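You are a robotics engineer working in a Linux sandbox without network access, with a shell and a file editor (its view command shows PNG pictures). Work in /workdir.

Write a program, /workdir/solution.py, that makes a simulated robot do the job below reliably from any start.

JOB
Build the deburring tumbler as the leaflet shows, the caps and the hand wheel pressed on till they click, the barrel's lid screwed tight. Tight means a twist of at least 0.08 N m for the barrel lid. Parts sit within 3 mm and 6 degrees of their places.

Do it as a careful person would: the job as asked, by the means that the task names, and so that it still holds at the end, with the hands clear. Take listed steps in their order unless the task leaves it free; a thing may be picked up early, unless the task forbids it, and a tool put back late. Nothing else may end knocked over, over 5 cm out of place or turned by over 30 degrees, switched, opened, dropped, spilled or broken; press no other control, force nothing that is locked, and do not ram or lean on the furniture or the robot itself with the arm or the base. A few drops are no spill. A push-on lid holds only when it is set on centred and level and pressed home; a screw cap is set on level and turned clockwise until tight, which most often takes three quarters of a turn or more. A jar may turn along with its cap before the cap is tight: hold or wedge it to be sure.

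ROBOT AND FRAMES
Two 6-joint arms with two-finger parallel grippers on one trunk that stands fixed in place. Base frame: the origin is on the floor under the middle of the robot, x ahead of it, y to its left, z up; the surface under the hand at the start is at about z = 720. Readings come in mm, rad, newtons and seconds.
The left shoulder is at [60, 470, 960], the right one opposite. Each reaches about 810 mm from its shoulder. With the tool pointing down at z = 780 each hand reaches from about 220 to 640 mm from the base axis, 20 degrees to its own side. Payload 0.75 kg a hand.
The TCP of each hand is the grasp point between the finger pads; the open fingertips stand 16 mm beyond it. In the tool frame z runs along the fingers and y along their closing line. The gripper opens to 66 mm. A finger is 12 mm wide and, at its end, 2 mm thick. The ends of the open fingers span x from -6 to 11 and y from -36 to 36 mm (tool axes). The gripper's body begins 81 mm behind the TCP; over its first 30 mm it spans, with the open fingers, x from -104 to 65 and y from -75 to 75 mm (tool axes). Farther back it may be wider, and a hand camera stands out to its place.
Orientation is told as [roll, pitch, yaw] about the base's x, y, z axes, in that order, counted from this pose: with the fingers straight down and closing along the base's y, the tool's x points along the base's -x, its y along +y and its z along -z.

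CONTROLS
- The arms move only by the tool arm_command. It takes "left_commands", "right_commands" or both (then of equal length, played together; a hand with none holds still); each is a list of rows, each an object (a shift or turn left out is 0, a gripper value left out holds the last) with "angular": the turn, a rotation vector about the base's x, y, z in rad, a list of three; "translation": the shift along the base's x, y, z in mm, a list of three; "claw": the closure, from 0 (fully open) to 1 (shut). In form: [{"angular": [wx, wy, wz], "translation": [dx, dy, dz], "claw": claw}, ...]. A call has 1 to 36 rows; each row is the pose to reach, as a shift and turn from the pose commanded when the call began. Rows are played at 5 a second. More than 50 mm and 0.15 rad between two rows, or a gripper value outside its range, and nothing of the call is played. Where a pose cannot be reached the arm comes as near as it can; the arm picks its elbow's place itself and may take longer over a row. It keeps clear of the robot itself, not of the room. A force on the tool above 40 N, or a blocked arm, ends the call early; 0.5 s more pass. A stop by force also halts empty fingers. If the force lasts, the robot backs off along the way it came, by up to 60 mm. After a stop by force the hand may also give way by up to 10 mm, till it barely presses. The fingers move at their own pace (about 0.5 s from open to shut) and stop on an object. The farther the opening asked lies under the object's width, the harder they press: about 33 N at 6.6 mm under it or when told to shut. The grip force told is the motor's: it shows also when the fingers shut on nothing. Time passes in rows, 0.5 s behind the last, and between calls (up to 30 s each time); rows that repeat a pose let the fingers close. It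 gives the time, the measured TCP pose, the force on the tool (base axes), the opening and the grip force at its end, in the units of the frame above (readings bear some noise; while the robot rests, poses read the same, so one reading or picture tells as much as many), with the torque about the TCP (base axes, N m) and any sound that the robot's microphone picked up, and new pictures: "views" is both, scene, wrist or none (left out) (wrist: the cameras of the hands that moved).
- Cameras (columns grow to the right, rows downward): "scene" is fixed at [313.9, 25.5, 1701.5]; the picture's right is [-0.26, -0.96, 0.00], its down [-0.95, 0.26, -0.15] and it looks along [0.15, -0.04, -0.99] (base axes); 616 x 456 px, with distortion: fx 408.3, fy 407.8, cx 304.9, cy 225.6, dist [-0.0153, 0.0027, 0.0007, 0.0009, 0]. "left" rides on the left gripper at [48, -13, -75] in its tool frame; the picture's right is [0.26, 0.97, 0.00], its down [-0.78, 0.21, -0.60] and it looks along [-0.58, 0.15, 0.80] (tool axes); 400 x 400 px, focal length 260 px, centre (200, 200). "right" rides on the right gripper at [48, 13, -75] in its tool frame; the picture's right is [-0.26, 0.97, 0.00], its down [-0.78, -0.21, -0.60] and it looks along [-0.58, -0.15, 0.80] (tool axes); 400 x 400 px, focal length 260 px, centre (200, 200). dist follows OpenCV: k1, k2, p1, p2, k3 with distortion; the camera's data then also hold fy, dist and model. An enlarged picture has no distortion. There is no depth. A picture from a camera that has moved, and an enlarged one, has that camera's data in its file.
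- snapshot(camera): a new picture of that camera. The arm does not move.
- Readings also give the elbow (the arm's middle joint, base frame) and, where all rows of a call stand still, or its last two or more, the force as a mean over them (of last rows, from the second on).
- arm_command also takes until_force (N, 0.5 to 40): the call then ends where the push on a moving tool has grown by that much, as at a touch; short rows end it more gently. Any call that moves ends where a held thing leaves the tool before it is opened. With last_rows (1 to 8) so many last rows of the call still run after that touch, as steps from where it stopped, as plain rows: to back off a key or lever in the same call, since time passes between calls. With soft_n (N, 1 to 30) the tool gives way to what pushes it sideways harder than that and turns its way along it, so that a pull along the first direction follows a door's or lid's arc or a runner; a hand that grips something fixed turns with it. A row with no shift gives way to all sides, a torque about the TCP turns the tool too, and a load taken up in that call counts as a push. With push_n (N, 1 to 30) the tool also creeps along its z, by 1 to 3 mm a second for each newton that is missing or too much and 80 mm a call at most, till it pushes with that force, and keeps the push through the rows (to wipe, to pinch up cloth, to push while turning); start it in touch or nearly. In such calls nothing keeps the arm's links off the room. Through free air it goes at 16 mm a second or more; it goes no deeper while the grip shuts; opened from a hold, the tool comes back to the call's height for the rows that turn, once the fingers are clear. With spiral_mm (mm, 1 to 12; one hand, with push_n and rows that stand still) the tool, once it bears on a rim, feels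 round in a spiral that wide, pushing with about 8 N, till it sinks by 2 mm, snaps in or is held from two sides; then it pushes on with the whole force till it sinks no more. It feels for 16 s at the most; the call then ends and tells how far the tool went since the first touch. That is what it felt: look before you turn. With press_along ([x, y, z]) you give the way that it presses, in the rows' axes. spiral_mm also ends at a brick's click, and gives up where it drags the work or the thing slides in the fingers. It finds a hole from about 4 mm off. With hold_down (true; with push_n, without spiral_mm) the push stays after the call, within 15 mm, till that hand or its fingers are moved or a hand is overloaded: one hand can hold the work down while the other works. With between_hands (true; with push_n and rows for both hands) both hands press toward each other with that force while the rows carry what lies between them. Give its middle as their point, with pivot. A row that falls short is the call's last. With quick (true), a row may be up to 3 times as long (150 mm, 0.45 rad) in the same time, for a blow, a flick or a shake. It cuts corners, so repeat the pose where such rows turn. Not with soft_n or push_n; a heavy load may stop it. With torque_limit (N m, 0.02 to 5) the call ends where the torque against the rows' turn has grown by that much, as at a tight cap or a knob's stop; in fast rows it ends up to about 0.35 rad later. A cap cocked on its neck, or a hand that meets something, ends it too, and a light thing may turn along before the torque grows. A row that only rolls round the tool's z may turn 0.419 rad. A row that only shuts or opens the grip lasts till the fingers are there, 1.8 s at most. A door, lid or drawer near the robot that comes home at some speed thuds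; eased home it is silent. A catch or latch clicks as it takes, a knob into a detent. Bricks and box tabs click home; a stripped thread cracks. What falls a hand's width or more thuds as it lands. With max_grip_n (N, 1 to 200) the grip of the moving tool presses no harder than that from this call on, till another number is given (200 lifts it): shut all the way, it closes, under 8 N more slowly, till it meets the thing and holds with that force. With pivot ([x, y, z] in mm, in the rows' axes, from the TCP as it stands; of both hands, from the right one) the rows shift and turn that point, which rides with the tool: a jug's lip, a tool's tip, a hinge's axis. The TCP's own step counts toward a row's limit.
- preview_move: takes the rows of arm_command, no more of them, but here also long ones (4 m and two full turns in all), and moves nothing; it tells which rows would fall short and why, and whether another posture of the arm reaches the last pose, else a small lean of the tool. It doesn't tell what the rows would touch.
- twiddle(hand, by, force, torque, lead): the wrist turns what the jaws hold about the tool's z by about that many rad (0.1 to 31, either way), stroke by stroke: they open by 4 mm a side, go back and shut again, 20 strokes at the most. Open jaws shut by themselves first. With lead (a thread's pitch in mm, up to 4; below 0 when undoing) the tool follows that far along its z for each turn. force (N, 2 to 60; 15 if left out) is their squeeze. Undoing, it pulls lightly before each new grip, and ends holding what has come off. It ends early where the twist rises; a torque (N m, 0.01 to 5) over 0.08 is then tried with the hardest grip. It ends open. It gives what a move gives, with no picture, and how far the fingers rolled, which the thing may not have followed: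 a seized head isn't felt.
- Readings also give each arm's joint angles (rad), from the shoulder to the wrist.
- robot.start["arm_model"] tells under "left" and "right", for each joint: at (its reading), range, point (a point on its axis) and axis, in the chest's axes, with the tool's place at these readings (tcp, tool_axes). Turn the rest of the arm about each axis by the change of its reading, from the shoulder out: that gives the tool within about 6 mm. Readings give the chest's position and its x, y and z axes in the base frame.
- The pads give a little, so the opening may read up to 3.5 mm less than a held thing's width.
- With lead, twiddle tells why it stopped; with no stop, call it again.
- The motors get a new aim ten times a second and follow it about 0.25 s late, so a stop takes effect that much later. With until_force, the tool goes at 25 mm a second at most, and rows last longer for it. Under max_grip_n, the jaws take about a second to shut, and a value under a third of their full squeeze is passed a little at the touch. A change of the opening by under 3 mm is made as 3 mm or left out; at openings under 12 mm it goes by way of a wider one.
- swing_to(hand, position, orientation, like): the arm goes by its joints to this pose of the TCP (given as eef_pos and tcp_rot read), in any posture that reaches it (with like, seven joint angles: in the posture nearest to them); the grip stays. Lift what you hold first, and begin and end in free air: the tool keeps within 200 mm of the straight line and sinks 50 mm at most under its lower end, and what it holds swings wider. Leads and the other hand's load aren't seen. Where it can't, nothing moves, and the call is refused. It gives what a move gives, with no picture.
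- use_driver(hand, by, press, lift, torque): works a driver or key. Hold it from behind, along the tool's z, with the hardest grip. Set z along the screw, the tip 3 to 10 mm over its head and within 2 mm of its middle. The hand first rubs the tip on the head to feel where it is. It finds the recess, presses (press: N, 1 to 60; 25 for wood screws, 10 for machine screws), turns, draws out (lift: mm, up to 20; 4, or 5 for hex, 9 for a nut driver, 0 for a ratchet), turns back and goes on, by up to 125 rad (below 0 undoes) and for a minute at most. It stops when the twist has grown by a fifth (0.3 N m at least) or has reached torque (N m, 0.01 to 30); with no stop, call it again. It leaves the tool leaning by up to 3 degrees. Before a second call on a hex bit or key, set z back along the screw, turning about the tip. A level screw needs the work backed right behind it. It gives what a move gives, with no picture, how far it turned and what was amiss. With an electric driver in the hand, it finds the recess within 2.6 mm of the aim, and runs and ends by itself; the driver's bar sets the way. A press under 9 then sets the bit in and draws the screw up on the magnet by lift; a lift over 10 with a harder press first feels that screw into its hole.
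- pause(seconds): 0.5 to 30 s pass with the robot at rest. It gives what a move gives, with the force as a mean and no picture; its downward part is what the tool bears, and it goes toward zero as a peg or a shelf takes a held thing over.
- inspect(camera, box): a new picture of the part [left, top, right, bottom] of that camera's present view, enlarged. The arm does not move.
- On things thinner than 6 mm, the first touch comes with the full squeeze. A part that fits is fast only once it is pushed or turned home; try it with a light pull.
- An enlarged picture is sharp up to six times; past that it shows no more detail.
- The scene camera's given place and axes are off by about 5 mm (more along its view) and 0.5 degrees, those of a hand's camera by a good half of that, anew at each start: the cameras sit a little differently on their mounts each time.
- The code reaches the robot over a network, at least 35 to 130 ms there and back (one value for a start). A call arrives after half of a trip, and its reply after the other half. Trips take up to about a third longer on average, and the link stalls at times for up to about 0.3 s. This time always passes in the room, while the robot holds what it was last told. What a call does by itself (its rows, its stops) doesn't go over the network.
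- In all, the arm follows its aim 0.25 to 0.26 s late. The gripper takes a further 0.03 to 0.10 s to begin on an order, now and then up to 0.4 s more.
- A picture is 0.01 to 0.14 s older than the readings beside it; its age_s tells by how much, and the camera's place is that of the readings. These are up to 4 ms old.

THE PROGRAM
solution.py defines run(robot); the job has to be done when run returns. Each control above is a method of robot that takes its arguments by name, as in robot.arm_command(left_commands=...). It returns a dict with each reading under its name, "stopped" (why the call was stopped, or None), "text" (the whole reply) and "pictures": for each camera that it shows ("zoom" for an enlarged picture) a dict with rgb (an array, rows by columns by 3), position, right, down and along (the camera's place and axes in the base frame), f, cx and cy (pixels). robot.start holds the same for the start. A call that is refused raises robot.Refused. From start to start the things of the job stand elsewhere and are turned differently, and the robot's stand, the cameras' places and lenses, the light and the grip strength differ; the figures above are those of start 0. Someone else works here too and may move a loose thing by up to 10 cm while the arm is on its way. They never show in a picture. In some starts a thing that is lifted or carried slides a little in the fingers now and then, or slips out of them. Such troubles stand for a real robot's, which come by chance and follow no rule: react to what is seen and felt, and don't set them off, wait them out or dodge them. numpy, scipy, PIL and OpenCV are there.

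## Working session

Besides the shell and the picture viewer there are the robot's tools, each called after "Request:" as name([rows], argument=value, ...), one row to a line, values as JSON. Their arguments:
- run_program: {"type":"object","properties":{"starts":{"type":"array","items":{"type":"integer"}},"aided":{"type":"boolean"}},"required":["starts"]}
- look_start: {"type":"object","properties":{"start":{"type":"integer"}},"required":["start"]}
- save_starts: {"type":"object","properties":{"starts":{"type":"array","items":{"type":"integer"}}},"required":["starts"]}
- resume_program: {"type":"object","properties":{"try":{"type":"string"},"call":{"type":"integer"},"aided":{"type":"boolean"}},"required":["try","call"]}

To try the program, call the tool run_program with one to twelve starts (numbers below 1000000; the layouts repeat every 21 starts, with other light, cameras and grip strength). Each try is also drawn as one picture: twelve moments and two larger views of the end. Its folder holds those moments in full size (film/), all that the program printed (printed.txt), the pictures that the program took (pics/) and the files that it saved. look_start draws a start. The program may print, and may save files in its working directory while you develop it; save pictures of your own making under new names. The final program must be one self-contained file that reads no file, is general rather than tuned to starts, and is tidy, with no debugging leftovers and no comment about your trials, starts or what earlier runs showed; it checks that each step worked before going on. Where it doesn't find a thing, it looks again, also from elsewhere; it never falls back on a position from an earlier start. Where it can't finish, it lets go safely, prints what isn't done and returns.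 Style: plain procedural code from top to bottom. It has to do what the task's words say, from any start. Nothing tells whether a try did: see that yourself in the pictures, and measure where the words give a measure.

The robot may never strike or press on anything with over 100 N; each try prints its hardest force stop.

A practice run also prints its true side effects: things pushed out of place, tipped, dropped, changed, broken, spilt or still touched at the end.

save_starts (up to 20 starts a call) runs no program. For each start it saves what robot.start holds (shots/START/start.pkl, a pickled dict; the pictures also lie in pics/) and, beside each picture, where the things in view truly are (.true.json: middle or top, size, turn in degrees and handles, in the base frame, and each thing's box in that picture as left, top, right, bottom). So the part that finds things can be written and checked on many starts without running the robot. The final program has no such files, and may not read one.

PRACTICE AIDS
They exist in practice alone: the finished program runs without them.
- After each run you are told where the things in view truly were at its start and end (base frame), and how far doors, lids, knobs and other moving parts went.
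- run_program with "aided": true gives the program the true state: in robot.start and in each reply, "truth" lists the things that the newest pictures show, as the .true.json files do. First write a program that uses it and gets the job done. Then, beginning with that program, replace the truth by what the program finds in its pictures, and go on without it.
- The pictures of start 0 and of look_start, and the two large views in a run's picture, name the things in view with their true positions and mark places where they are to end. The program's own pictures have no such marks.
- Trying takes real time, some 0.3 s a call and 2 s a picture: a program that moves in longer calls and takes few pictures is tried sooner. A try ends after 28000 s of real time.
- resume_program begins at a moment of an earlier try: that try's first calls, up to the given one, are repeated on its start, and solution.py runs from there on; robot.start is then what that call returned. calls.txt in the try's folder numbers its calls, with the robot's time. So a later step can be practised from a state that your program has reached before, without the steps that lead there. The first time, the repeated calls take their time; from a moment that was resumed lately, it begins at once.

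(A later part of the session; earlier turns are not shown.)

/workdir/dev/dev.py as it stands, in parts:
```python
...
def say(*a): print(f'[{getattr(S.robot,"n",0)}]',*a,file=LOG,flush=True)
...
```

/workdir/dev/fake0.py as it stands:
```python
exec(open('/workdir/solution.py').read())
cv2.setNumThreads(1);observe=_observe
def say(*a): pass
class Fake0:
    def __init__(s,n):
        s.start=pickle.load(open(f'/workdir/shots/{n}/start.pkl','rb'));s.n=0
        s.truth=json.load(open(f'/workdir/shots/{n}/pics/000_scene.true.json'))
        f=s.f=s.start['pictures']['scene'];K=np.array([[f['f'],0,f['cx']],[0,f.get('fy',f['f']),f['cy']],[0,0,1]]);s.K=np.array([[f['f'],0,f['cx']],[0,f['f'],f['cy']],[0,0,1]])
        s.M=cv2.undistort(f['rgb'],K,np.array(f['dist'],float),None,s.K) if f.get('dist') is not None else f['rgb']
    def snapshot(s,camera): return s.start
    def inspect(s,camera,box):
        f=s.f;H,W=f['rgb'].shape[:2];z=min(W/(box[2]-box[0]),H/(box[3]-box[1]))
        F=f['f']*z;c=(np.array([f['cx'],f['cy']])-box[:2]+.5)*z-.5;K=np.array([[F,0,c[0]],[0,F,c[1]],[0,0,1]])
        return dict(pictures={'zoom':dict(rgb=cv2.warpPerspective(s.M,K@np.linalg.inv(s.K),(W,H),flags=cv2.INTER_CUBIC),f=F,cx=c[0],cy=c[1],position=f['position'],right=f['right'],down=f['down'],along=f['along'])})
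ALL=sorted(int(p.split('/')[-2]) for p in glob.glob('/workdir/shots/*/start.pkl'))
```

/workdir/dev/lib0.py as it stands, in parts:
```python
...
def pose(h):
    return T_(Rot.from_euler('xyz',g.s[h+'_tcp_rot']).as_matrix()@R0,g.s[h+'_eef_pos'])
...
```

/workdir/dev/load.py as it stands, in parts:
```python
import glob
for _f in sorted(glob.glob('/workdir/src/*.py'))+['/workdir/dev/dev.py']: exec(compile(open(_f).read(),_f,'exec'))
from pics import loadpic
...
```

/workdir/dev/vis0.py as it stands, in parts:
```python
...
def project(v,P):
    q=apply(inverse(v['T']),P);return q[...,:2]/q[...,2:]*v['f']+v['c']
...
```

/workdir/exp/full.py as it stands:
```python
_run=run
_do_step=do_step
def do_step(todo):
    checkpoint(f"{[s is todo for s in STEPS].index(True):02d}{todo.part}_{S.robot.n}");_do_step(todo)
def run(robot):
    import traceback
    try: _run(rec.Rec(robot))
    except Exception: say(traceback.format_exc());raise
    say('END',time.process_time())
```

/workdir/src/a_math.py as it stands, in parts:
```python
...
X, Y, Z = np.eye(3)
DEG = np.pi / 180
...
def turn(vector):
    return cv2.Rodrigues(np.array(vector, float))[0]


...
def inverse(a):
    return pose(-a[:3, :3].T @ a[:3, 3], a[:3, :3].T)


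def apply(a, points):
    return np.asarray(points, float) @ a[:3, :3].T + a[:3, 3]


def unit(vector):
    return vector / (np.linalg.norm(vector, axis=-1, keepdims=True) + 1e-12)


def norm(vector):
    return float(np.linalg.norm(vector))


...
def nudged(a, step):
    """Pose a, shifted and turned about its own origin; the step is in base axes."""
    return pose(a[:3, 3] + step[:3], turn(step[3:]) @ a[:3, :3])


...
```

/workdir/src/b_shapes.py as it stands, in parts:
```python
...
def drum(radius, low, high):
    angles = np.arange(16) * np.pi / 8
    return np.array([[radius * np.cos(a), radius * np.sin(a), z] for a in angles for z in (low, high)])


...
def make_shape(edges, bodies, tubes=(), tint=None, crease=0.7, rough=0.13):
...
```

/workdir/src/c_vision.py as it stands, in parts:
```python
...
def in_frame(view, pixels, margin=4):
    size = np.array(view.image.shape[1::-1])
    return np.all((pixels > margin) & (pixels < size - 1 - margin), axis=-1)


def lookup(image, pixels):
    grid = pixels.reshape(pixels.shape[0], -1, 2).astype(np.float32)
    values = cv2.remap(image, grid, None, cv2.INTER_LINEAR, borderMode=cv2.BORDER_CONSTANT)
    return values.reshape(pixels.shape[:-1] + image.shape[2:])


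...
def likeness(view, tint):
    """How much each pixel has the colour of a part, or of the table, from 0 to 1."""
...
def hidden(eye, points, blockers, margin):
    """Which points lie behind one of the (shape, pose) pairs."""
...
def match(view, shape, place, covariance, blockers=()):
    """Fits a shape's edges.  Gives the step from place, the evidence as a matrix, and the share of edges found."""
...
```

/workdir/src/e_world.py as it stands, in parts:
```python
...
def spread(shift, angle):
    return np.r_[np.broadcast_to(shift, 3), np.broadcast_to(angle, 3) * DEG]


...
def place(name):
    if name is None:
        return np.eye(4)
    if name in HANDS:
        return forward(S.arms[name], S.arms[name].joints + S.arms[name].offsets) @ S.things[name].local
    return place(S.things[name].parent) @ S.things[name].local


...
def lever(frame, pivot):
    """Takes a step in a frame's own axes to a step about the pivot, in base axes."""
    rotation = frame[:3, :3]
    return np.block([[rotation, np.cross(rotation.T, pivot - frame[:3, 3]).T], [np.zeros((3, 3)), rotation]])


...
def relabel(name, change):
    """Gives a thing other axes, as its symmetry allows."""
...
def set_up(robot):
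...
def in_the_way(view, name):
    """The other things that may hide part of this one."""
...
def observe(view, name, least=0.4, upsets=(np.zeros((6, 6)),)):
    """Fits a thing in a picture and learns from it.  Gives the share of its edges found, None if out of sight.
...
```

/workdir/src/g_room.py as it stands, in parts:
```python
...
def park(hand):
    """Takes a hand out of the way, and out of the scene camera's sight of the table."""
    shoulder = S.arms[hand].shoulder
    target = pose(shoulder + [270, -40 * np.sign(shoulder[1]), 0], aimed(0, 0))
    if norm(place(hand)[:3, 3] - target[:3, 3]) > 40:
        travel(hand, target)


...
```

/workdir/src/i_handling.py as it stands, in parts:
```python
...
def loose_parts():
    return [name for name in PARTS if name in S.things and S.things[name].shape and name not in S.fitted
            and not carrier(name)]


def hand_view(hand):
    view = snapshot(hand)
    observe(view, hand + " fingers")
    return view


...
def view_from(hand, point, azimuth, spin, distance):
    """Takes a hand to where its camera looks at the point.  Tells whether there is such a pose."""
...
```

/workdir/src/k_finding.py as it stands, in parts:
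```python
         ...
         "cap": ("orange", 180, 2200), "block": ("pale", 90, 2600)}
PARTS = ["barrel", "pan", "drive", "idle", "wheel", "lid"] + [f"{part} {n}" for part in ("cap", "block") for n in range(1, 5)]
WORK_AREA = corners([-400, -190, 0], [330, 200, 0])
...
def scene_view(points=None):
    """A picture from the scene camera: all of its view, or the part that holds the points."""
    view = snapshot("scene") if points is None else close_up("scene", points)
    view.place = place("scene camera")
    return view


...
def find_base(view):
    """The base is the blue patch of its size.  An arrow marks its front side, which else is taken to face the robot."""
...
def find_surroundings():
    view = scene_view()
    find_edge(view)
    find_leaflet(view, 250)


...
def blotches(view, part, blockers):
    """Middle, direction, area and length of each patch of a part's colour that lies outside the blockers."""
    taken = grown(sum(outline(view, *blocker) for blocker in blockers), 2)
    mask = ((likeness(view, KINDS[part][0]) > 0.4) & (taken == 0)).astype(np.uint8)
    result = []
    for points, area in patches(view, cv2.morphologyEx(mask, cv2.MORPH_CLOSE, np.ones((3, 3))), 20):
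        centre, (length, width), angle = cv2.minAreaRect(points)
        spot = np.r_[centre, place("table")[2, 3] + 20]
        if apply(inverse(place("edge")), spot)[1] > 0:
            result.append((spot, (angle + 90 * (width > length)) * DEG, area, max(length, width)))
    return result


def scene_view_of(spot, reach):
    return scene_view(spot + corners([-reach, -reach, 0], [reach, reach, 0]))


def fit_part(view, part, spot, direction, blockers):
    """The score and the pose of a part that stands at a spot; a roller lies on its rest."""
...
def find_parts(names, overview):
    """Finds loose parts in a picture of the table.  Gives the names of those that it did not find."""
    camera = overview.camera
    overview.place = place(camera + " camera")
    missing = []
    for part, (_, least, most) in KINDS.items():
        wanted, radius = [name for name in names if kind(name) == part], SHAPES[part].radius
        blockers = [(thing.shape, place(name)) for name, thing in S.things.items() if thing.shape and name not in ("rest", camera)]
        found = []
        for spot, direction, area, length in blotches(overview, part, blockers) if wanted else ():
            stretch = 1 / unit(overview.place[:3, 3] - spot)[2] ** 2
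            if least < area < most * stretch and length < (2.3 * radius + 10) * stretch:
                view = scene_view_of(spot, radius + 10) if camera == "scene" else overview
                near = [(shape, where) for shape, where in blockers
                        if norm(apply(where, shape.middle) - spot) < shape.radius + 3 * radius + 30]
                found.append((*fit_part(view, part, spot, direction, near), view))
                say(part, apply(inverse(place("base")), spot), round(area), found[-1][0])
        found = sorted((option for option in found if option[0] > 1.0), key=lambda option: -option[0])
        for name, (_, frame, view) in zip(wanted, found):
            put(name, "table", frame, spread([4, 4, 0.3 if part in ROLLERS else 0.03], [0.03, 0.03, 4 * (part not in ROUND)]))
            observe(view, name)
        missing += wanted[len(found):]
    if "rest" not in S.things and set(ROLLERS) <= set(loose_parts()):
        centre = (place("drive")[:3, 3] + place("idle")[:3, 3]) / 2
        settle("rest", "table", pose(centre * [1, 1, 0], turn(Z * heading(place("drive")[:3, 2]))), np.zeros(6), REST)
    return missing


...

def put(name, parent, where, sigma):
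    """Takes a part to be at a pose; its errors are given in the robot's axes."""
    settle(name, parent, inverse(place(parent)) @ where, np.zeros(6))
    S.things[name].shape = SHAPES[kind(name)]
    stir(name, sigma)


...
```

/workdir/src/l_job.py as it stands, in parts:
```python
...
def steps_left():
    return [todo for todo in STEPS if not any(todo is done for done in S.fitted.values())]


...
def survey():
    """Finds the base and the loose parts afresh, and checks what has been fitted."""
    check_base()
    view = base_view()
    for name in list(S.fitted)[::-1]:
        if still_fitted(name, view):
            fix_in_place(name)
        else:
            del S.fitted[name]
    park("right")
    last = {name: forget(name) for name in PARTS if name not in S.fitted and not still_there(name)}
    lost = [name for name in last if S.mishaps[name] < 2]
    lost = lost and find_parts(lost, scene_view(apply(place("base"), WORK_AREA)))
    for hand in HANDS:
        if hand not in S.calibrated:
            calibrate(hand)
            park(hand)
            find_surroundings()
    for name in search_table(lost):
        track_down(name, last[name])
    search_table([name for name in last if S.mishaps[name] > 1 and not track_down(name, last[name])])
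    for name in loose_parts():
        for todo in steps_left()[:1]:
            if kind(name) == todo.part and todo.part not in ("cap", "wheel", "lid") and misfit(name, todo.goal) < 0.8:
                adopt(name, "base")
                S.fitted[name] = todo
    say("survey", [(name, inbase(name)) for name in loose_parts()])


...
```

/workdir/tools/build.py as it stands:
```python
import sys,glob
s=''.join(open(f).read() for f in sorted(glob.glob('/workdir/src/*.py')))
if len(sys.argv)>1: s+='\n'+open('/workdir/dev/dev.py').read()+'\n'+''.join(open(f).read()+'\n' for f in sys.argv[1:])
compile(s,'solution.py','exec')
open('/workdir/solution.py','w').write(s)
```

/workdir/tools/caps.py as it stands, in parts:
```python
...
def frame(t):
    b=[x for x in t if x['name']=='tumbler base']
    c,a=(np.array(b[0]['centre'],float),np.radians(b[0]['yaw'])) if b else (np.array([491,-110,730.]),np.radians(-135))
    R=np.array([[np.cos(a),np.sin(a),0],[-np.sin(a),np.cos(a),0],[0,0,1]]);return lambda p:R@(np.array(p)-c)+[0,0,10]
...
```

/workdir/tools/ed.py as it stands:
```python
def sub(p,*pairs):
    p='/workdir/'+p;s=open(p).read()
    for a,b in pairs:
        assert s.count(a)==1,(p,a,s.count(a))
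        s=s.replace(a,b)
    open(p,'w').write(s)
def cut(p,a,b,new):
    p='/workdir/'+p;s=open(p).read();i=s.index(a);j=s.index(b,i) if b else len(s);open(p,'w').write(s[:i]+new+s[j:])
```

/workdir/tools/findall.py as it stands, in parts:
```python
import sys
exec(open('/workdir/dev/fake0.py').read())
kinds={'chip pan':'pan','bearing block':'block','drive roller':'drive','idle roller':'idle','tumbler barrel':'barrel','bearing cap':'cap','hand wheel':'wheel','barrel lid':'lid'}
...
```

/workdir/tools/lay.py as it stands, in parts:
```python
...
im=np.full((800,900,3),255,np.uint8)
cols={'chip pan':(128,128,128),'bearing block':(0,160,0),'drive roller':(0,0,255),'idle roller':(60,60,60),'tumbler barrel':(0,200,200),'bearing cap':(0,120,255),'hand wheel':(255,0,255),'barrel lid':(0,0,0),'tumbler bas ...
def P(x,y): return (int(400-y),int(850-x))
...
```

```bash
cd /workdir && grep -n " pan" runs/050_start58/dev.txt | cut -c1-190 | head -14; grep -n " pan" runs/050_start79/dev.txt | cut -c1-190 | head -10; awk '/^\[5[6-9][0-9]\]|^\[6[0-8][0-9]\]/' runs/050_start79/dev.txt | grep -v "obs scene.*\(cap\|drive\|idle\|wheel\)\|in place" | cut -c1-170 | head -70; cat dev/rec.py; ls -la runs/050_start79/log.pkl
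```

```text
4:[13] pan [630.58 907.96  20.03] 27025 0.006170605663557247
5:[14] pan [  44.32 -138.24   19.99] 6713 1.6402572631558752
6:[14]   obs scene 2690 pan 0.92 [ 0.2   0.41  0.29  0.02  0.   -0.01] sd [5.06 5.4  0.85 0.1  0.1  4.02]
59:[61] ==== take pan right False 57 2.7 [  51.41 -138.04    0.01   -0.     -0.   -175.94]
60:[63]   obs right 259 pan 0.12 [ 0. -0.  0.  0. -0.  0.] sd [1.02 1.01 0.89 0.3  0.31 0.37]
61:[63] TROUBLE the pan is not where it was
64:[70]   obs scene 3114 pan 0.02 [-0. -0. -0.  0. -0. -0.] sd [0.41 0.57 0.52 0.07 0.07 0.19]
77:[84] pan [633.61 907.45  19.98] 30167 0.0050889884482788784
78:[85] pan [ -10.11 -117.15   20.01] 6548 1.716487639703972
79:[85]   obs scene 2571 pan 0.9 [ 0.01  0.01  0.    0.    0.   -0.  ] sd [4.12 4.13 0.47 0.06 0.06 4.  ]
82:[85] ==== take pan right False 57 3.2 [  -4.9  -116.67    0.     -0.     -0.02 -175.91]
83:[87]   obs right 259 pan 0.85 [-0.55 -2.06 -1.43 -0.09  0.1   0.16] sd [1.06 0.98 0.95 0.31 0.32 0.38]
84:[92]   obs right 259 pan 0.69 [ 0.13  0.25  0.06  0.02  0.01 -0.01] sd [0.46 0.47 0.51 0.27 0.3  0.25]
85:[95]   obs right 259 pan 0.73 [ 0.14 -0.09  0.33 -0.31  0.2  -0.26] sd [0.37 0.41 0.47 0.62 0.57 0.43]
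4:[13] pan [195.33 963.71  20.01] 55220 0.022585802464805037
5:[14] pan [1098.06   45.59   19.99] 28270 0.020795403000158412
6:[15] pan [  48.26 -138.71   20.  ] 6739 1.4809123618006923
7:[15]   obs scene 3336 pan 0.73 [-0.02 -0.11 -0.07  0.01 -0.    0.01] sd [5.04 5.25 0.86 0.1  0.09 4.02]
62:[64] ==== take pan right False 57 2.8 [  51.83 -137.96   -0.01   -0.01   -0.01 -175.92]
63:[66]   obs right 259 pan 0.4 [-0.  0.  0.  0. -0.  0.] sd [1.01 1.01 0.89 0.3  0.31 0.38]
64:[66] TROUBLE the pan is not where it was
67:[73]   obs scene 3559 pan 0.07 [-0.  0.  0. -0. -0.  0.] sd [0.16 0.61 0.54 0.07 0.07 0.21]
80:[87] pan [193.92 960.49  20.06] 54729 0.0207051560197131
81:[88] pan [1098.06   45.53   20.05] 28230 0.020849481764275462
[560] poise [ 1.37  0.62 -0.  ]
[564]   obs right 259 base 0.78 [ 0.52 -0.31 -0.23 -0.02  0.01 -0.11] sd [0.68 0.66 0.72 0.21 0.22 0.24]
[564]   obs right 259 wheel 0.88 [-0.6   0.09 -0.32 -0.31  0.3  -0.07] sd [0.62 0.54 0.81 2.08 2.09 0.58]
[564] done wheel TRUE hand wheel [ 99.7 -20.5  47. ] yaw 135.0 tilt 90 base [491.0, -110.0, 730.0] -135.0
[564] checkpoint 12barrel_564
[564] ==== take barrel left True 56 3.0 [-154.8     5.66   -0.04    0.03    0.07 -118.61]
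[567]   obs left 259 barrel 0.84 [-0.06  2.24  0.95  0.09 -0.06  0.01] sd [1.   1.09 0.82 0.28 0.28 0.28]
[572]   obs left 259 barrel 0.88 [-0.67  0.7   0.56  0.1   0.07 -0.01] sd [0.77 0.73 0.6  0.24 0.25 0.28]
[574]    !! stopped in row 4 (left hand): the held thing left the tool; the commanded pose is now the measured one ['stopped in row 4 (left hand): the held thing left the
[574] TROUBLE the left arm did not get there: stopped in row 4 (left hand): the held thing left the tool; the commanded pose is now the measured one
[577]   obs left 259 barrel 0.53 [ 6.66 -5.11 -8.27 -2.32 -3.13 -0.04] sd [0.85 0.78 0.46 0.57 0.61 0.41]
[577] hold barrel True [ 1.13  0.47 11.02 -0.17 -3.82  0.23]
[580]   obs left 259 barrel 0.52 [-0.29  0.36 -0.61  0.56  0.57  0.  ] sd [0.85 0.7  0.97 0.87 1.03 0.46]
[580] hold barrel True [ 1.89  0.55 11.12 -0.21 -3.02  0.26]
[592]   obs left 259 barrel 0.77 [-2.36  1.06  0.5   0.07 -0.01 -0.02] sd [1.23 1.21 0.72 0.26 0.27 0.28]
[596]   obs scene 1914 base 0.61 [ 0.25  0.25 -0.08  0.01  0.02  0.09] sd [0.8  0.94 0.45 0.06 0.05 0.43]
[598]   obs scene 3415 barrel 0.88 [-0.6  -1.46  0.12  0.01 -0.01 -0.01] sd [0.82 0.97 0.47 0.06 0.06 0.11]
[599]   obs scene 3553 lid 0.92 [ 0.   -0.   -0.01 -0.    0.   -0.  ] sd [0.14 0.57 0.39 0.06 0.06 0.1 ]
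[599] survey [('barrel', '[-154.67   14.28   -0.03    0.04    0.06  -85.89]'), ('lid', '[ 166.25  109.29    0.08    0.02    0.01 -138.2 ]')]
[599] checkpoint 12barrel_599
[599] ==== take barrel left True 56 3.1 [-154.67   14.28   -0.03    0.04    0.06  -85.89]
[601]   obs left 259 barrel 0.86 [ 0.07  1.8   0.74  0.01 -0.04  0.04] sd [1.   1.09 0.81 0.27 0.28 0.28]
[606]   obs left 259 barrel 0.86 [ 0.37  1.08  0.3   0.14  0.05 -0.03] sd [0.83 0.82 0.63 0.25 0.26 0.27]
[609]   obs left 259 barrel 0.84 [-0.01  0.34 -0.06  0.22  0.11 -0.  ] sd [0.84 0.77 0.45 0.57 0.62 0.41]
[609] hold barrel True [-0.98  0.24 -0.74 -0.05  0.2   0.08]
[611]   obs left 259 barrel 0.89 [-0.15  0.22 -0.06  0.2   0.15  0.  ] sd [0.37 0.37 0.16 0.31 0.3  0.46]
[611] hold barrel True [-0.8   0.24 -0.92 -0.05  0.46  0.08]
[618]   obs left 259 barrel 0.89 [-0.33  0.48  0.04  0.04 -0.01 -0.  ] sd [1.3  1.32 0.82 0.27 0.28 0.29]
[618] ==== take barrel right False 56 1.3 [   2.78 -147.5    -0.03    0.02    0.   -100.43]
[621]   obs right 259 barrel 0.86 [ 0.21  3.04  1.43  0.1  -0.06  0.  ] sd [1.29 1.27 0.8  0.26 0.27 0.27]
[631]   obs right 259 barrel 0.93 [-1.62 -1.18  0.07 -0.    0.06 -0.03] sd [0.79 0.76 0.56 0.23 0.25 0.27]
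[634]   obs right 259 barrel 0.87 [-0.32 -0.1  -0.09  0.25  0.15  0.01] sd [0.7  0.84 0.46 0.64 0.54 0.4 ]
[634] hold barrel True [ 0.71  0.2  -1.63 -0.07 -0.03  0.26]
[636]   obs right 259 barrel 0.47 [ 0.  0.  0.  0.  0. -0.] sd [0.35 0.21 0.46 0.41 0.44 0.27]
[636] hold barrel False [ 0.71  0.2  -1.63 -0.07 -0.03  0.26]
[636] TROUBLE the barrel is not seen in the fingers as it was taken
[640]   obs right 259 barrel 0.47 [-0. -0.  0.  0.  0. -0.] sd [0.35 0.21 0.46 0.41 0.44 0.27]
[640] hold barrel False [ 0.71  0.2  -1.63 -0.07 -0.03  0.26]
[642]   obs right 259 barrel 0.85 [ 0.36  0.75 -5.05  0.37 -0.16 -0.01] sd [0.44 0.36 0.23 0.31 0.36 0.45]
[642] hold barrel True [ 5.48  0.37  0.2  -0.07 -0.43  0.34]
[650]   obs right 259 barrel 0.77 [ 0.84  0.24  0.7   0.02 -0.02 -0.02] sd [1.17 1.12 0.79 0.26 0.27 0.27]
[652]   obs scene 1914 base 0.55 [-0.07 -0.16 -0.07  0.01  0.01 -0.05] sd [0.71 0.83 0.39 0.05 0.05 0.42]
[654]   obs scene 3454 barrel 0.86 [ 0.61 -1.36  0.05  0.   -0.    0.  ] sd [0.88 0.92 0.4  0.06 0.05 0.1 ]
[655]   obs scene 3553 lid 0.92 [ 0.01 -0.01 -0.01  0.    0.   -0.  ] sd [0.14 0.53 0.36 0.06 0.05 0.1 ]
[655] survey [('barrel', '[  -0.09 -149.27   -0.03    0.02   -0.02    9.89]'), ('lid', '[ 166.07  109.49    0.08    0.02    0.01 -138.18]')]
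[655] checkpoint 12barrel_655
[655] ==== take barrel right False 56 1.2 [  -0.09 -149.27   -0.03    0.02   -0.02    9.89]
[657]   obs right 259 barrel 0.86 [ 1.6   2.84  1.2   0.04 -0.08 -0.  ] sd [0.96 0.92 0.78 0.26 0.27 0.27]
[666]   obs right 259 barrel 0.83 [-1.24 -1.42  0.45  0.02  0.08  0.  ] sd [0.76 0.74 0.55 0.23 0.24 0.27]
[669]   obs right 259 barrel 0.87 [-0.22 -0.35 -0.35  0.11  0.08  0.02] sd [0.71 0.85 0.46 0.64 0.54 0.4 ]
[669] hold barrel True [ 1.41 -0.02 -2.1  -0.04  0.54  0.12]
[671]   obs right 259 barrel 0.87 [-0.55 -0.15  0.4  -0.02  0.1  -0.17] sd [0.34 0.21 0.45 0.41 0.44 0.27]
[671] hold barrel True [ 1.83  0.26 -2.58 -0.07  0.62  0.29]
[673]   obs right 259 base 0.97 [ 0.05  0.01 -0.01  0.01 -0.01  0.12] sd [0.95 0.96 0.72 0.26 0.26 0.32]
[673]   obs right 259 barrel 0.87 [-0.28 -0.1   0.2  -0.02  0.05 -0.07] sd [0.29 0.2  0.44 0.43 0.45 0.26]
[673] hold barrel True [ 2.06  0.38 -2.82 -0.08  0.68  0.36]
[678] hover [ 1.95 -0.51  4.58]
[679] guide [0, 0, 0] (0, 0, 0) -> [ 0.46 -0.38  1.49] [ 2.97 -0.42  1.9 ]
[680] swivel [ 5.39 -0.15  6.11] [-9.5, -7.8, 2.6]
[681] swivel [ 2.97 -0.36 -1.42] [-9.5, -8.0, 3.8]
[682] swivel [ 2.02 -0.15 -2.  ] [-6.2, -4.9, 8.2]
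[686]   obs right 259 base 0.9 [-0.59 -0.72  0.25 -0.15  0.08  0.05] sd [0.84 0.84 0.72 0.25 0.25 0.27]
[686]   obs right 259 barrel 0.94 [ 1.06 -0.39  1.5  -0.08  0.08  0.16] sd [1.19 1.19 0.66 1.01 1.01 1.01]
[686] done barrel TRUE tumbler barrel [-4.9 -0.7 77. ] yaw -44.0 tilt 90 base [491.0, -110.0, 730.0] -135.0
[686] checkpoint 13lid_686
[686] ==== take lid right True 33 5.3 [ 166.1   109.35    0.08    0.02    0.01 -138.23]
[688]   obs right 259 lid 0.87 [ 1.01 -0.92 -0.33 -0.02 -0.01 -0.01] sd [0.87 0.83 0.72 0.25 0.26 0.26]
"""development only: records every call and reply"""
import pickle,time,numpy as np
class Rec:
    def __init__(s,robot):
        s._r=robot; s.start=robot.start; s.Refused=robot.Refused; s.n=0; s.f=open('log.pkl','wb'); s._log('start',{},robot.start)
    def _log(s,name,kw,r):
        q={k:v for k,v in r.items() if k!='pictures'}
        q['pictures']={c:{k:v for k,v in p.items() if k!='rgb'} for c,p in r.get('pictures',{}).items()}
        pickle.dump((s.n,name,kw,q),s.f); s.f.flush()
    def __getattr__(s,name):
        fn=getattr(s._r,name)
        def call(**kw):
            s.n+=1
            r=fn(**kw); s._log(name,kw,r); return r
        return call
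def load(d):
    out=[]
    with open(d+'/log.pkl','rb') as f:
        while True:
            try: out.append(pickle.load(f))
            except EOFError: return out
-rw-r--r-- 1 agent agent 3400101 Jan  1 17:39 runs/050_start79/log.pkl
```

```bash
cd /workdir && grep -n "def relabel" -A14 src/e_world.py; cat > tools/stub.py <<'EOF'
import sys
exec(open('/workdir/dev/fake0.py').read())
STUB = make_shape([], [drum(4, 83, 103)], [(4, 85, 101, 1.0)])
def feats(view,frame,bl):
    errors=lever(frame,frame[:3,3])*spread(0.3,0.2)
    ch,_,share,length=match(view,STUB,frame,errors@errors.T,bl)
    pts=apply(nudged(frame,ch),np.linspace(86,100,8)[:,None]*Z)
    return share,length,lookup(likeness(view,'grey'),project(view,pts[None])).mean()
for n in [int(a) for a in sys.argv[1:]] or ALL:
    r=Fake0(n);set_up(r)
    try:
        if not find_base(scene_view()): print(n,'no base');continue
        find_surroundings()
        lost=find_parts(['barrel','drive','idle'],scene_view(apply(place('base'),WORK_AREA)))
    except Exception as e: print(n,'ERR',repr(e));continue
    if 'drive' in lost: print(n,'lost');continue
    t=[t for t in r.truth['things'] if t['name']=='drive roller']
    s=np.sign(place('drive')[:3,2]@place('base')[:3,0])
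    ts=np.sign(turn(Z*(t[0]['yaw']+90)*DEG)@X@place('base')[:3,0]) if t else 0
    view=scene_view_of(place('drive')[:3,3],110)
    F=place('drive');G=F@pose(rotation=turn(X*np.pi))
    if s<0:F,G=G,F
    bl=in_the_way(view,'drive')
    print(n,s,ts,np.round(feats(view,F,bl),2),np.round(feats(view,G,bl),2),flush=True)
EOF
(timeout 550 python3 tools/stub.py $(ls shots | sort -n | awk 'NR%2==0') > /tmp/s1.txt 2>&1 &) ; timeout 550 python3 tools/stub.py $(ls shots | sort -n | awk 'NR%2==1') > /tmp/s2.txt 2>&1; sleep 10; cat /tmp/s1.txt /tmp/s2.txt | sort -n | paste - - | cut -c1-160
```

```text
101:def relabel(name, change):
102-    """Gives a thing other axes, as its symmetry allows."""
103-    thing = S.things[name]
104-    rows = np.zeros((6, len(S.covariance)))
105-    rows[:, thing.slot] = np.linalg.inv(lever(change, np.zeros(3)))
106-    rewrite(name, rows)
107-    thing.local = thing.local @ change
108-
109-
110-def take_readings(reply):
111-    S.sounds += "".join(text for text in reply["text"].splitlines() if text.startswith("heard"))
112-    S.readings.update({key: value for key, value in reply.items() if key != "pictures"})
113-    for hand in HANDS:
114-        if hand + "_eef_pos" not in reply:
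115-            continue
0 lost	1 1.0 1.0 [ 0.38 28.87  1.  ] [ 0.02 27.07  0.  ]
2 1.0 1.0 [ 0.86 29.98  1.  ] [ 0.   29.28  0.  ]	3 lost
4 1.0 1.0 [ 0.56 29.97  1.  ] [ 0.11 29.72  0.  ]	5 no base
6 lost	7 lost
8 1.0 1.0 [ 0.37 29.86  1.  ] [ 0.01 29.88  0.  ]	9 1.0 1.0 [ 0.71 28.77  1.  ] [ 0.06 29.83  0.  ]
10 lost	11 no base
12 lost	13 1.0 1.0 [ 0.77 29.27  1.  ] [ 0.01 29.98  0.  ]
14 no base	15 lost
16 lost	17 lost
18 1.0 1.0 [ 0.36 29.41  1.  ] [ 0.   29.96  0.  ]	19 1.0 1.0 [ 0.9  27.88  1.  ] [ 0.01 29.34  0.  ]
43 lost	47 lost
50 1.0 1.0 [ 0.72 29.94  1.  ] [ 0.05 29.92  0.  ]	51 lost
52 lost	53 1.0 1.0 [ 0.52 29.97  1.  ] [ 0.01 29.25  0.  ]
54 lost	55 lost
56 lost	57 lost
58 lost	59 1.0 1.0 [ 0.48 30.    1.  ] [ 0.02 29.46  0.  ]
60 lost	61 1.0 1.0 [ 0.66 29.42  0.92] [ 0.01 29.99  0.  ]
63 1.0 1.0 [ 0.69 29.89  1.  ] [ 0.01 29.86  0.  ]	64 lost
65 lost	66 1.0 1.0 [ 0.31 29.54  1.  ] [ 0.02 30.    0.  ]
67 lost	68 lost
69 1.0 1.0 [ 0.33 29.95  1.  ] [ 0.01 29.16  0.  ]	70 lost
71 1.0 1.0 [ 0.74 28.22  0.99] [ 0.01 29.6   0.  ]	72 1.0 1.0 [ 0.24 29.85  1.  ] [ 0.  29.9  0. ]
73 1.0 1.0 [ 0.42 28.95  0.99] [ 0.04 29.9   0.  ]	74 1.0 1.0 [ 0.76 27.39  0.98] [ 0.02 29.08  0.  ]
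75 1.0 1.0 [ 0.48 29.96  0.96] [ 0.02 29.75  0.  ]	76 lost
77 1.0 1.0 [ 0.68 29.04  0.88] [ 0.   29.91  0.  ]	78 lost
79 lost	80 lost
81 lost	82 lost
84 1.0 1.0 [ 0.31 29.52  0.96] [ 0. 30.  0.]	85 1.0 1.0 [ 0.49 29.33  1.  ] [ 0.03 27.81  0.  ]
86 1.0 1.0 [ 0.37 28.58  1.  ] [ 0.05 26.69  0.  ]	87 1.0 1.0 [ 0.89 28.03  1.  ] [ 0.09 26.51  0.  ]
88 lost	89 lost
105 lost	106 1.0 1.0 [ 0.05 29.    1.  ] [ 0.04 27.27  0.  ]
107 1.0 1.0 [ 0.49 28.8   1.  ] [ 0.   27.03  0.  ]	108 1.0 1.0 [ 0.4  23.68  1.  ] [ 0.03 28.32  0.  ]
109 lost	110 no base
111 1.0 1.0 [ 0.8  29.72  0.97] [ 0.   29.97  0.  ]	112 1.0 1.0 [ 0.65 29.36  0.99] [ 0.01 29.99  0.  ]
113 lost	114 lost
115 lost	116 lost
117 1.0 1.0 [ 0.1  29.84  1.  ] [ 0.  29.9  0. ]	118 lost
119 lost	120 lost
121 1.0 1.0 [ 0.15 29.77  1.  ] [ 0.01 28.67  0.  ]	122 lost
123 1.0 1.0 [ 0.49 29.99  1.  ] [ 0.03 29.41  0.  ]	124 1.0 1.0 [ 0.85 29.21  1.  ] [ 0.02 29.95  0.  ]
126 lost	127 1.0 1.0 [ 0.49 29.95  1.  ] [ 0.01 29.16  0.  ]
128 1.0 1.0 [ 0.5 30.   1. ] [ 0.   29.59  0.  ]	129 1.0 1.0 [ 0.89 28.06  1.  ] [ 0.01 28.01  0.  ]
130 1.0 1.0 [ 0.42 29.95  1.  ] [ 0.09 29.46  0.  ]	131 1.0 1.0 [ 0.66 29.9   1.  ] [ 0.03 29.02  0.  ]
132 lost	133 lost
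134 lost	135 lost
136 lost	137 1.0 1.0 [ 0.48 29.58  1.  ] [ 0.05 28.2   0.  ]
138 1.0 1.0 [ 0.43 29.31  1.  ] [ 0.04 27.72  0.  ]	139 lost
140 lost	141 lost
142 lost	143 lost
144 1.0 1.0 [ 0.66 29.78  0.98] [ 0.01 30.    0.  ]	145 1.0 1.0 [ 0.49 29.95  1.  ] [ 0.06 29.17  0.  ]
147 lost	148 1.0 1.0 [ 0.8  28.69  1.  ] [ 0.04 29.8   0.  ]
149 lost	150 1.0 1.0 [ 0.45 28.19  1.  ] [ 0.15 28.43  0.  ]
151 lost	152 lost
153 1.0 1.0 [ 0.38 29.9   1.  ] [ 0.03 29.85  0.  ]	154 lost
155 1.0 1.0 [ 0.85 28.58  0.98] [ 0.03 29.77  0.  ]	156 -1.0 1.0 [ 0.47 29.79  0.99] [ 0.08 29.94  0.  ]
157 lost	158 1.0 1.0 [ 0.48 29.88  1.  ] [ 0.03 28.93  0.  ]
159 lost	160 lost
161 lost	162 1.0 1.0 [ 0.61 30.    1.  ] [ 0.01 29.6   0.  ]
163 no base	164 lost
165 lost	166 lost
```

```bash
cd /workdir && cat > /tmp/e.py <<'EOF'
exec(open('/workdir/tools/ed.py').read())
sub('src/k_finding.py',
("""        if apply(inverse(place("edge")), spot)[1] > 0:
""","""        if apply(inverse(place("edge")), spot)[1] > 0 and norm(spot - place("base")[:3, 3]) < 550:
"""),
("""                found.append((*fit_part(view, part, spot, direction, near), view))
                say(part, apply(inverse(place("base")), spot), round(area), found[-1][0])
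        found = sorted((option for option in found if option[0] > 1.0), key=lambda option: -option[0])
""","""                score, frame = fit_part(view, part, spot, direction, near)
                say(part, apply(inverse(place("base")), spot), round(area), score)
                if score > 1.0 and (part not in ALIKE or score > fit_part(view, ALIKE[part], spot, direction, near)[0]):
                    found.append((score, frame, view))
        found.sort(key=lambda option: -option[0])
"""),
("""PARTS = ["barrel",""","""ALIKE = {"wheel": "lid", "lid": "wheel"}
PARTS = ["barrel","""),
('''def put(name, parent, where, sigma):''','''def long_shaft(view):
    """How surely a picture shows the drive roller's long shaft at the end where it is thought to be, from -2 to 2."""
    observe(view, "drive")
    eye, vote = view.place[:3, 3], 0.0
    for end in (1, -1):
        axis = apply(place("drive"), np.arange(86, 101, 2)[:, None] * Z * end)
        across = unit(np.cross(axis[0] - eye, place("drive")[:3, 2]))
        pixels = project(view, np.array([axis, axis + 8 * across, axis - 8 * across]))
        steel, *beside = lookup(likeness(view, "grey"), pixels)
        in_sight = in_frame(view, pixels).all(0) & ~hidden(eye, axis, in_the_way(view, "drive"), 3)
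        vote += end * np.mean(in_sight * (steel * (1 - np.maximum(*beside)) - (1 - steel)))
    say("long shaft", view.camera, round(vote, 2))
    return vote


def orient_drive():
    """Makes sure which end of the drive roller is the long one."""
    vote = long_shaft(scene_view_of(place("drive")[:3, 3], 110))
    for hand, azimuth in (("right", 0.5), ("left", 0), ("right", -0.5)):
        if abs(vote) < 1.3 and view_from(hand, place("drive")[:3, 3], azimuth, 0, 260):
            vote += long_shaft(hand_view(hand))
            park(hand)
    if vote < 0:
        relabel("drive", pose(rotation=turn(X * np.pi)))


def put(name, parent, where, sigma):'''))
sub('src/l_job.py',
("""    for name in loose_parts():
        for todo in steps_left()[:1]:""","""    if "drive" in loose_parts():
        orient_drive()
    for name in loose_parts():
        for todo in steps_left()[:1]:"""))
EOF
python3 /tmp/e.py && python3 tools/build.py exp/full.py && cat src/h_planning.py
```

```text
# ---------------------------------------------------------------- choosing a grip

PAD = np.array([3.9, 0.0, 10.0])
LYING = pose(rotation=np.c_[Z, -Y, X])
SLANT = 20 * DEG
AXIS = 77.8
BARREL = pose([43.3, 0, AXIS], turn(-Y * np.pi / 2))
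LID_HOME = 86.0


def kind(name):
    return name.split()[0]


def grips(height, azimuth, tilts, width, frame=np.eye(4), cost=0.0, short=0.0, skews=(0,)):
    """Ways to hold a part, the best first: the tool's pose in the part's frame.

    The pads are at the given height, short of the part's axis by so much.  With a skew the hand comes in askew,
    and the part turns to face the fingers as they close.
    """
    result = []
    for skew in skews:
        for tilt in tilts:
            rotation = aimed(azimuth * DEG, tilt * DEG)
            tool = pose(Z * height - turn(Z * azimuth * DEG) @ X * short - rotation @ PAD, rotation)
            result.append(SimpleNamespace(
                tool=inverse(frame) @ tool, approach=inverse(frame) @ pose(rotation=turn(Z * skew * DEG)) @ tool,
                width=width, opening=min(66, width + 14 + abs(skew) / 3),
                cost=cost + abs(tilt - tilts[0]) / 60 + abs(skew) / 8))
    return result


ROLLERS = ("drive", "idle")
ROUND = ("wheel", "barrel", "lid")
ROLLER_GRIPS = grips(0, 180, (15, 10, 5, 25, 35, 40, 45), 18, LYING) + grips(0, 0, (0, 10, -10), 18, LYING, 1) \
    + grips(0, 180, (25, 15, 35), 18, LYING, 1.5, short=18)
FITTING_GRIPS = {
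    "pan": grips(18.5, 180, (10, 0, 20), 57),
    "block": grips(33, 180, (25, 20, 30), 24),
    "drive": ROLLER_GRIPS,
    "idle": ROLLER_GRIPS,
    "cap": grips(9.5, 180, (20, 15, 10, 25), 30),
    "wheel": grips(13, 180, (-25, -20, -30, -15, -35), 40),
    "barrel": grips(66, 180, (78, 74, 82, 86), 56),
    "lid": grips(9, 180, (70, 66, 74), 33, short=0.5)}
MOVING_GRIPS = {
    "pan": grips(18.5, 180, (10, 0, 20, 30, 40), 57),
    "block": grips(36, 180, (20, 10, 0, 30, 40, 50), 24) + grips(27, 90, (20, 10, 0, 30, 40, 50), 16)
    + grips(40, 180, (50, 58), 24, cost=1.5, short=3, skews=(0, 12, -12, 24, -24))
    + grips(29, 90, (48, 55), 16, cost=1.5, short=5, skews=(0, 12, -12, 24, -24)),
    "cap": grips(9.5, 180, (10, 0, 20, 30, 40), 30) + grips(9.5, 90, (10, 0, 20, 30, 40), 22),
    "wheel": grips(13, 180, (10, 0, 20, 30, 40), 40),
    "barrel": grips(70, 180, (40, 30, 20, 50, 60, 65), 56) + grips(76, 180, (65, 60, 70), 56, cost=1.5, short=4)
    + grips(78, 180, (65, 70), 56, cost=3, short=10),
    "lid": grips(9, 180, (10, 0, 20, 30, 40), 33)}


# The ways a part can lie, the one in which it is taken for fitting first.
UPRIGHT, ON_SIDE, ON_EDGE, OVERTURNED = np.eye(3), LYING[:3, :3], turn(Z * np.pi / 2) @ turn(X * np.pi / 2), turn(Y * np.pi)
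RESTS = {"block": [UPRIGHT, ON_SIDE, ON_EDGE, OVERTURNED], "cap": [UPRIGHT, ON_SIDE, ON_EDGE, OVERTURNED],
         "wheel": [UPRIGHT, ON_SIDE, OVERTURNED], "lid": [UPRIGHT, ON_SIDE], "barrel": [UPRIGHT, ON_SIDE],
         "pan": [UPRIGHT], "drive": [ON_SIDE], "idle": [ON_SIDE]}
# The lines along which a part can be gripped from all round: height on its axis, azimuth of the hand, width.
SPANS = {"pan": [(10, 180, 57)], "block": [(23, 180, 24), (21, 90, 16)], "cap": [(6.5, 180, 30), (9, 90, 22)],
         "wheel": [(12, 180, 40)], "lid": [(7, 180, 33)], "barrel": [(48, 180, 56)], "drive": [(0, 180, 18)],
         "idle": [(0, 180, 18)]}


def resting(part, rotation):
    """The pose of a part that lies with these axes on the level z = 0, around the origin."""
    shape = SHAPES[part]
    centre = rotation @ shape.middle
    return pose([-centre[0], -centre[1], -(np.vstack(shape.bodies) @ rotation[2]).min()], rotation)


def turning_grips(name):
    """Ways to hold a part that has fallen, or is to be turned over."""
    result, shape = [], S.things[name].shape
    for height, azimuth, width in SPANS[kind(name)]:
        for tilt in range(-180, 180, 15):
            for short in (0, 2.5, 5):
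                grip = grips(height, azimuth, (tilt,), width, cost=short / 4)[0]
                grip.tool = grip.approach = backed(grip.tool, short)
                if gap_to(apply(inverse(grip.tool), cloud(shape)), [(HAND, np.eye(4), HAND.middle)]) > 5:
                    result.append(grip)
    return result


def symmetries(hand, name, frame, rolls):
    """Turns about its axis that leave a part as it is, each with its cost.

    A round part is taken facing the arm if it stands, and from above or with one of the rolls if it lies.
    """
    if kind(name) in ROUND and abs(frame[2, 2]) > 0.7:
        facing = (bearing(hand, frame[:3, 3]) - heading(-frame[:3, 0])) * np.sign(frame[2, 2])
        options = [(turn(Z * (facing + step * 15 * DEG)), 0) for step in range(-6, 7)]
    elif kind(name) in ROUND + ROLLERS:
        options = [(turn(Z * (roll + half) * DEG) @ turn(X * flip), abs(roll) / 15)
                   for roll in rolls for half in (0, 180) for flip in ((0, np.pi) if name == "idle" else (0,))]
    else:
        options = [(np.eye(3), 0), (turn(Z * np.pi), 0)]
    return [(pose(rotation=rotation), cost) for rotation, cost in options]


def backed(tool, distance):
    return shifted(tool, -tool[:3, 2] * distance)


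def strain(hand, tool):
    """How awkward it is for the arm to come to a pose and to lift from it; infinite if it cannot."""
    if tool[2, 2] > 0:
        return np.inf
    joints, postures = np.zeros(6), []
    for at in (backed(tool, 40), tool, shifted(tool, Z * 40)):
        joints = easy_posture(hand, at, near=joints)
        if joints is None:
            return np.inf
        postures.append(joints)
    span = norm(apply(tool, S.arms[hand].wrist) - S.arms[hand].shoulder)
    stretch = max(0, span - 560) / 30 + max(0, postures[1][1] - 1.1) * 15
    return 0.4 * abs(postures[1][3]) + np.ptp(postures, axis=0)[3] + 0.25 * abs(joints[5]) + stretch


def surroundings(name):
    """All obstacles but a part and the hands."""
    return obstacles("", [name] + [hand + part for hand in HANDS for part in ("", " fingers")])


def crowding(hand, name, tool, opening):
    """How near the hand comes to other things at a grip and on the way in; infinite if too near."""
    if over_table(apply(tool, np.vstack(finger_shape(round(opening)).bodies))) < 0.3:
        return np.inf
    things = surroundings(name)
    fingers, body = np.min([hand_gaps(backed(tool, back), opening, things) for back in (0, 20, 40)], axis=0)
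    return np.inf if fingers < 1 or body < 5 else 4 / fingers + 10 / body


def easiest(hand, name, frame, tool, opening, rolls=(0,)):
    """The effort of a grip on a part in the given pose, and which of the part's like sides to take."""
    options = [(strain(hand, frame @ change @ tool) + cost, change) for change, cost in symmetries(hand, name, frame, rolls)]
    best = np.inf, None
    for effort, change in sorted(options, key=lambda option: option[0]):
        if effort < best[0]:
            effort += crowding(hand, name, frame @ change @ tool, opening)
            best = min(best, (effort, change), key=lambda option: option[0])
    return best


def takings(hands, name, start, choices):
    """The ways to take a part in a pose, the easiest first: effort, hand, grip and side."""
    result = []
    for hand in hands:
        for grip in choices:
            effort, side = easiest(hand, name, start, grip.approach, grip.opening, (0, 10, -10, 20, -20))
            if effort < np.inf:
                result.append((effort + grip.cost, hand, grip, side))
    return sorted(result, key=lambda option: option[0])


def choose(name, options, goal):
    """The best of these takings whose grip also brings the part to the goal, or None."""
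    best = None
    for effort, hand, grip, taken in options:
        if effort < (best.effort if best else np.inf):
            more, side = easiest(hand, name, goal, grip.tool, grip.width + 5)
            if effort + more < (best.effort if best else np.inf):
                best = SimpleNamespace(name=name, effort=effort + more, hand=hand, grip=grip, taken=taken,
                                       goal=goal @ side, detour=False, step=None)
    return best


def choose_fitting(hand, name, start, goal):
    return choose(name, takings([hand], name, start, FITTING_GRIPS[kind(name)]), goal)


def free_spots(name, rest):
    """Spots along the table's near edge, the roomiest first, each with the poses in which the part has room there."""
    things, points = surroundings(name), cloud(S.things[name].shape)
    yaws = (0,) if kind(name) in ROUND and rest is not ON_SIDE else (0, 25, -25, 50, -50)
    yaws += (180, 205, 155) if rest is not UPRIGHT and len(yaws) > 1 else ()
    abreast, spots = apply(inverse(place("edge")), place("base")[:3, 3])[0], []
    for x in range(-90, 211, 30):
        for y in (80, 60) if x < 120 else (80, 120, 160, 200):
            spot = place("edge") @ pose([abreast + x, y, 0])
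            stages = [spot @ resting(kind(name), turn(Z * yaw * DEG) @ rest) for yaw in yaws]
            room = gap_to(apply(stages[0], points), things)
            if room > 12:
                spots.append((abs(x) / 30 - room, spot, [stage for stage in stages if gap_to(apply(stage, points), things, 9) > 8]))
    return [spot[1:] for spot in sorted(spots, key=lambda spot: spot[0])]


def choose_detour(hand, name, goal):
    """The best way to put a part where the hand can take it on to its goal, or else a quarter turn nearer to that."""
    part, now = kind(name), inverse(place("table")) @ place(name)
    standing = part in MOVING_GRIPS and now[2, 2] > 0.995 and abs(now[2, 3]) < 2
    choices = MOVING_GRIPS[part] if standing else turning_grips(name)
    options = takings(HANDS, name, place(name), choices)
    for rank, rest in enumerate(RESTS[part][:1 if standing else None] if options else ()):
        plans = []
        for spot, stages in free_spots(name, rest):
            for stage in stages:
                plan = choose(name, options, stage)
                if plan and rank:
                    nearer = spot @ resting(part, ON_SIDE if rest is OVERTURNED else UPRIGHT)
                    onward = choose(name, takings(["right"], name, stage, choices), nearer)
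                else:
                    onward = plan and choose_fitting(hand, name, stage, goal)
                if onward:
                    plan.effort, plan.detour = plan.effort + onward.effort + 0.5 + 5 * rank, True
                    plans.append(plan)
            if len(plans) >= 8:
                break
        if plans:
            return min(plans, key=lambda plan: plan.effort)
    return None


def choose_way(hand, names, goal):
    """A way to bring one of these parts to the goal, straight or by a detour.

    Those farthest back go first, before the growing tumbler stands in the way.
    """
    plans = []
    for name in sorted(names, key=lambda name: -apply(inverse(place("edge")), middle(name))[1]):
        plans += filter(None, [choose_fitting(hand, name, place(name), goal)])
        if all(plan.effort > 4 and kind(name) not in ROLLERS for plan in plans):
            plans += filter(None, [choose_detour(hand, name, goal)])
        if any(plan.effort < 7 for plan in plans):
            break
    if not plans:
        raise Trouble(f"no grip takes the {kind(names[0])} to its place")
    return min(plans, key=lambda plan: plan.effort)
```

```bash
cd /workdir && cat > tools/build.py <<'EOF'
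import sys,glob,ast
s=''.join(open(f).read() for f in sorted(glob.glob('/workdir/src/*.py')))
if len(sys.argv)>1: s+='\n'+open('/workdir/dev/dev.py').read()+'\n'+''.join(open(f).read()+'\n' for f in sys.argv[1:])
else:
    drop=set()
    for n in ast.walk(ast.parse(s)):
        if isinstance(n,ast.Expr) and isinstance(n.value,ast.Call) and getattr(n.value.func,'id','')=='say': drop|=set(range(n.lineno,n.end_lineno+1))
    s=''.join(l for i,l in enumerate(s.splitlines(True),1) if i not in drop)
    s=s.replace('\n\n# -----','\n\n\n# -----').replace('\n\n\n\n','\n\n\n')
compile(s,'solution.py','exec')
open('/workdir/solution.py','w').write(s)
EOF
cat > tools/lint.py <<'EOF'
import ast,builtins,re,collections
s=open('/workdir/solution.py').read();t=ast.parse(s)
top=set()
for n in t.body:
    if isinstance(n,(ast.FunctionDef,ast.ClassDef)):
        if n.name in top: print('twice',n.name)
        top.add(n.name)
    elif isinstance(n,(ast.Import,ast.ImportFrom)): top|={(a.asname or a.name) for a in n.names}
    elif isinstance(n,ast.Assign): top|={x.id for g in n.targets for x in ast.walk(g) if isinstance(x,ast.Name)}
loads=collections.Counter(n.id for n in ast.walk(t) if isinstance(n,ast.Name) and isinstance(n.ctx,ast.Load))
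print('unused top:',[n for n in top if not loads[n]])
for f in t.body:
    if isinstance(f,ast.FunctionDef):
        st={n.id for n in ast.walk(f) if isinstance(n,ast.Name) and isinstance(n.ctx,ast.Store)}|{a.arg for n in ast.walk(f) if isinstance(n,ast.arguments) for a in n.args+n.kwonlyargs+[x for x in (n.vararg,n.kwarg) if x]}|{n.name for n in ast.walk(f) if isinstance(n,ast.ExceptHandler) and n.name}|{n.name for n in ast.walk(f) if isinstance(n,ast.FunctionDef) and n is not f}
        ld={n.id for n in ast.walk(f) if isinstance(n,ast.Name) and isinstance(n.ctx,ast.Load)}
        u=st-ld-{'_'};m=ld-st-top-set(dir(builtins));sh=st&top
        if u or m or sh: print(f.name,'unused',u or '','missing',m or '','shadows',sh or '')
print('long lines',[i for i,l in enumerate(s.splitlines(),1) if len(l)>130],'lines',len(s.splitlines()))
EOF
python3 tools/build.py && python3 tools/lint.py; python3 tools/build.py exp/full.py
```

```text
unused top: ['run', 'least_squares', 'doubt']
nudged unused  missing  shadows {'step'}
line unused  missing  shadows {'trim'}
rectangle unused  missing  shadows {'corners', 'trim'}
make_shape unused  missing  shadows {'middle'}
hidden unused  missing  shadows {'place'}
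visible_edges unused  missing  shadows {'place', 'spread'}
search unused  missing  shadows {'place', 'spread'}
match unused  missing  shadows {'place', 'step'}
refine unused  missing  shadows {'step'}
learn unused  missing  shadows {'step'}
observe unused  missing  shadows {'step'}
command unused  missing  shadows {'step'}
divided unused  missing  shadows {'step'}
straight unused  missing  shadows {'step'}
trim unused  missing  shadows {'step'}
symmetries unused  missing  shadows {'step'}
crowding unused {'hand'} missing  shadows 
long lines [1252, 2023, 2037, 2150, 2374] lines 2448
```

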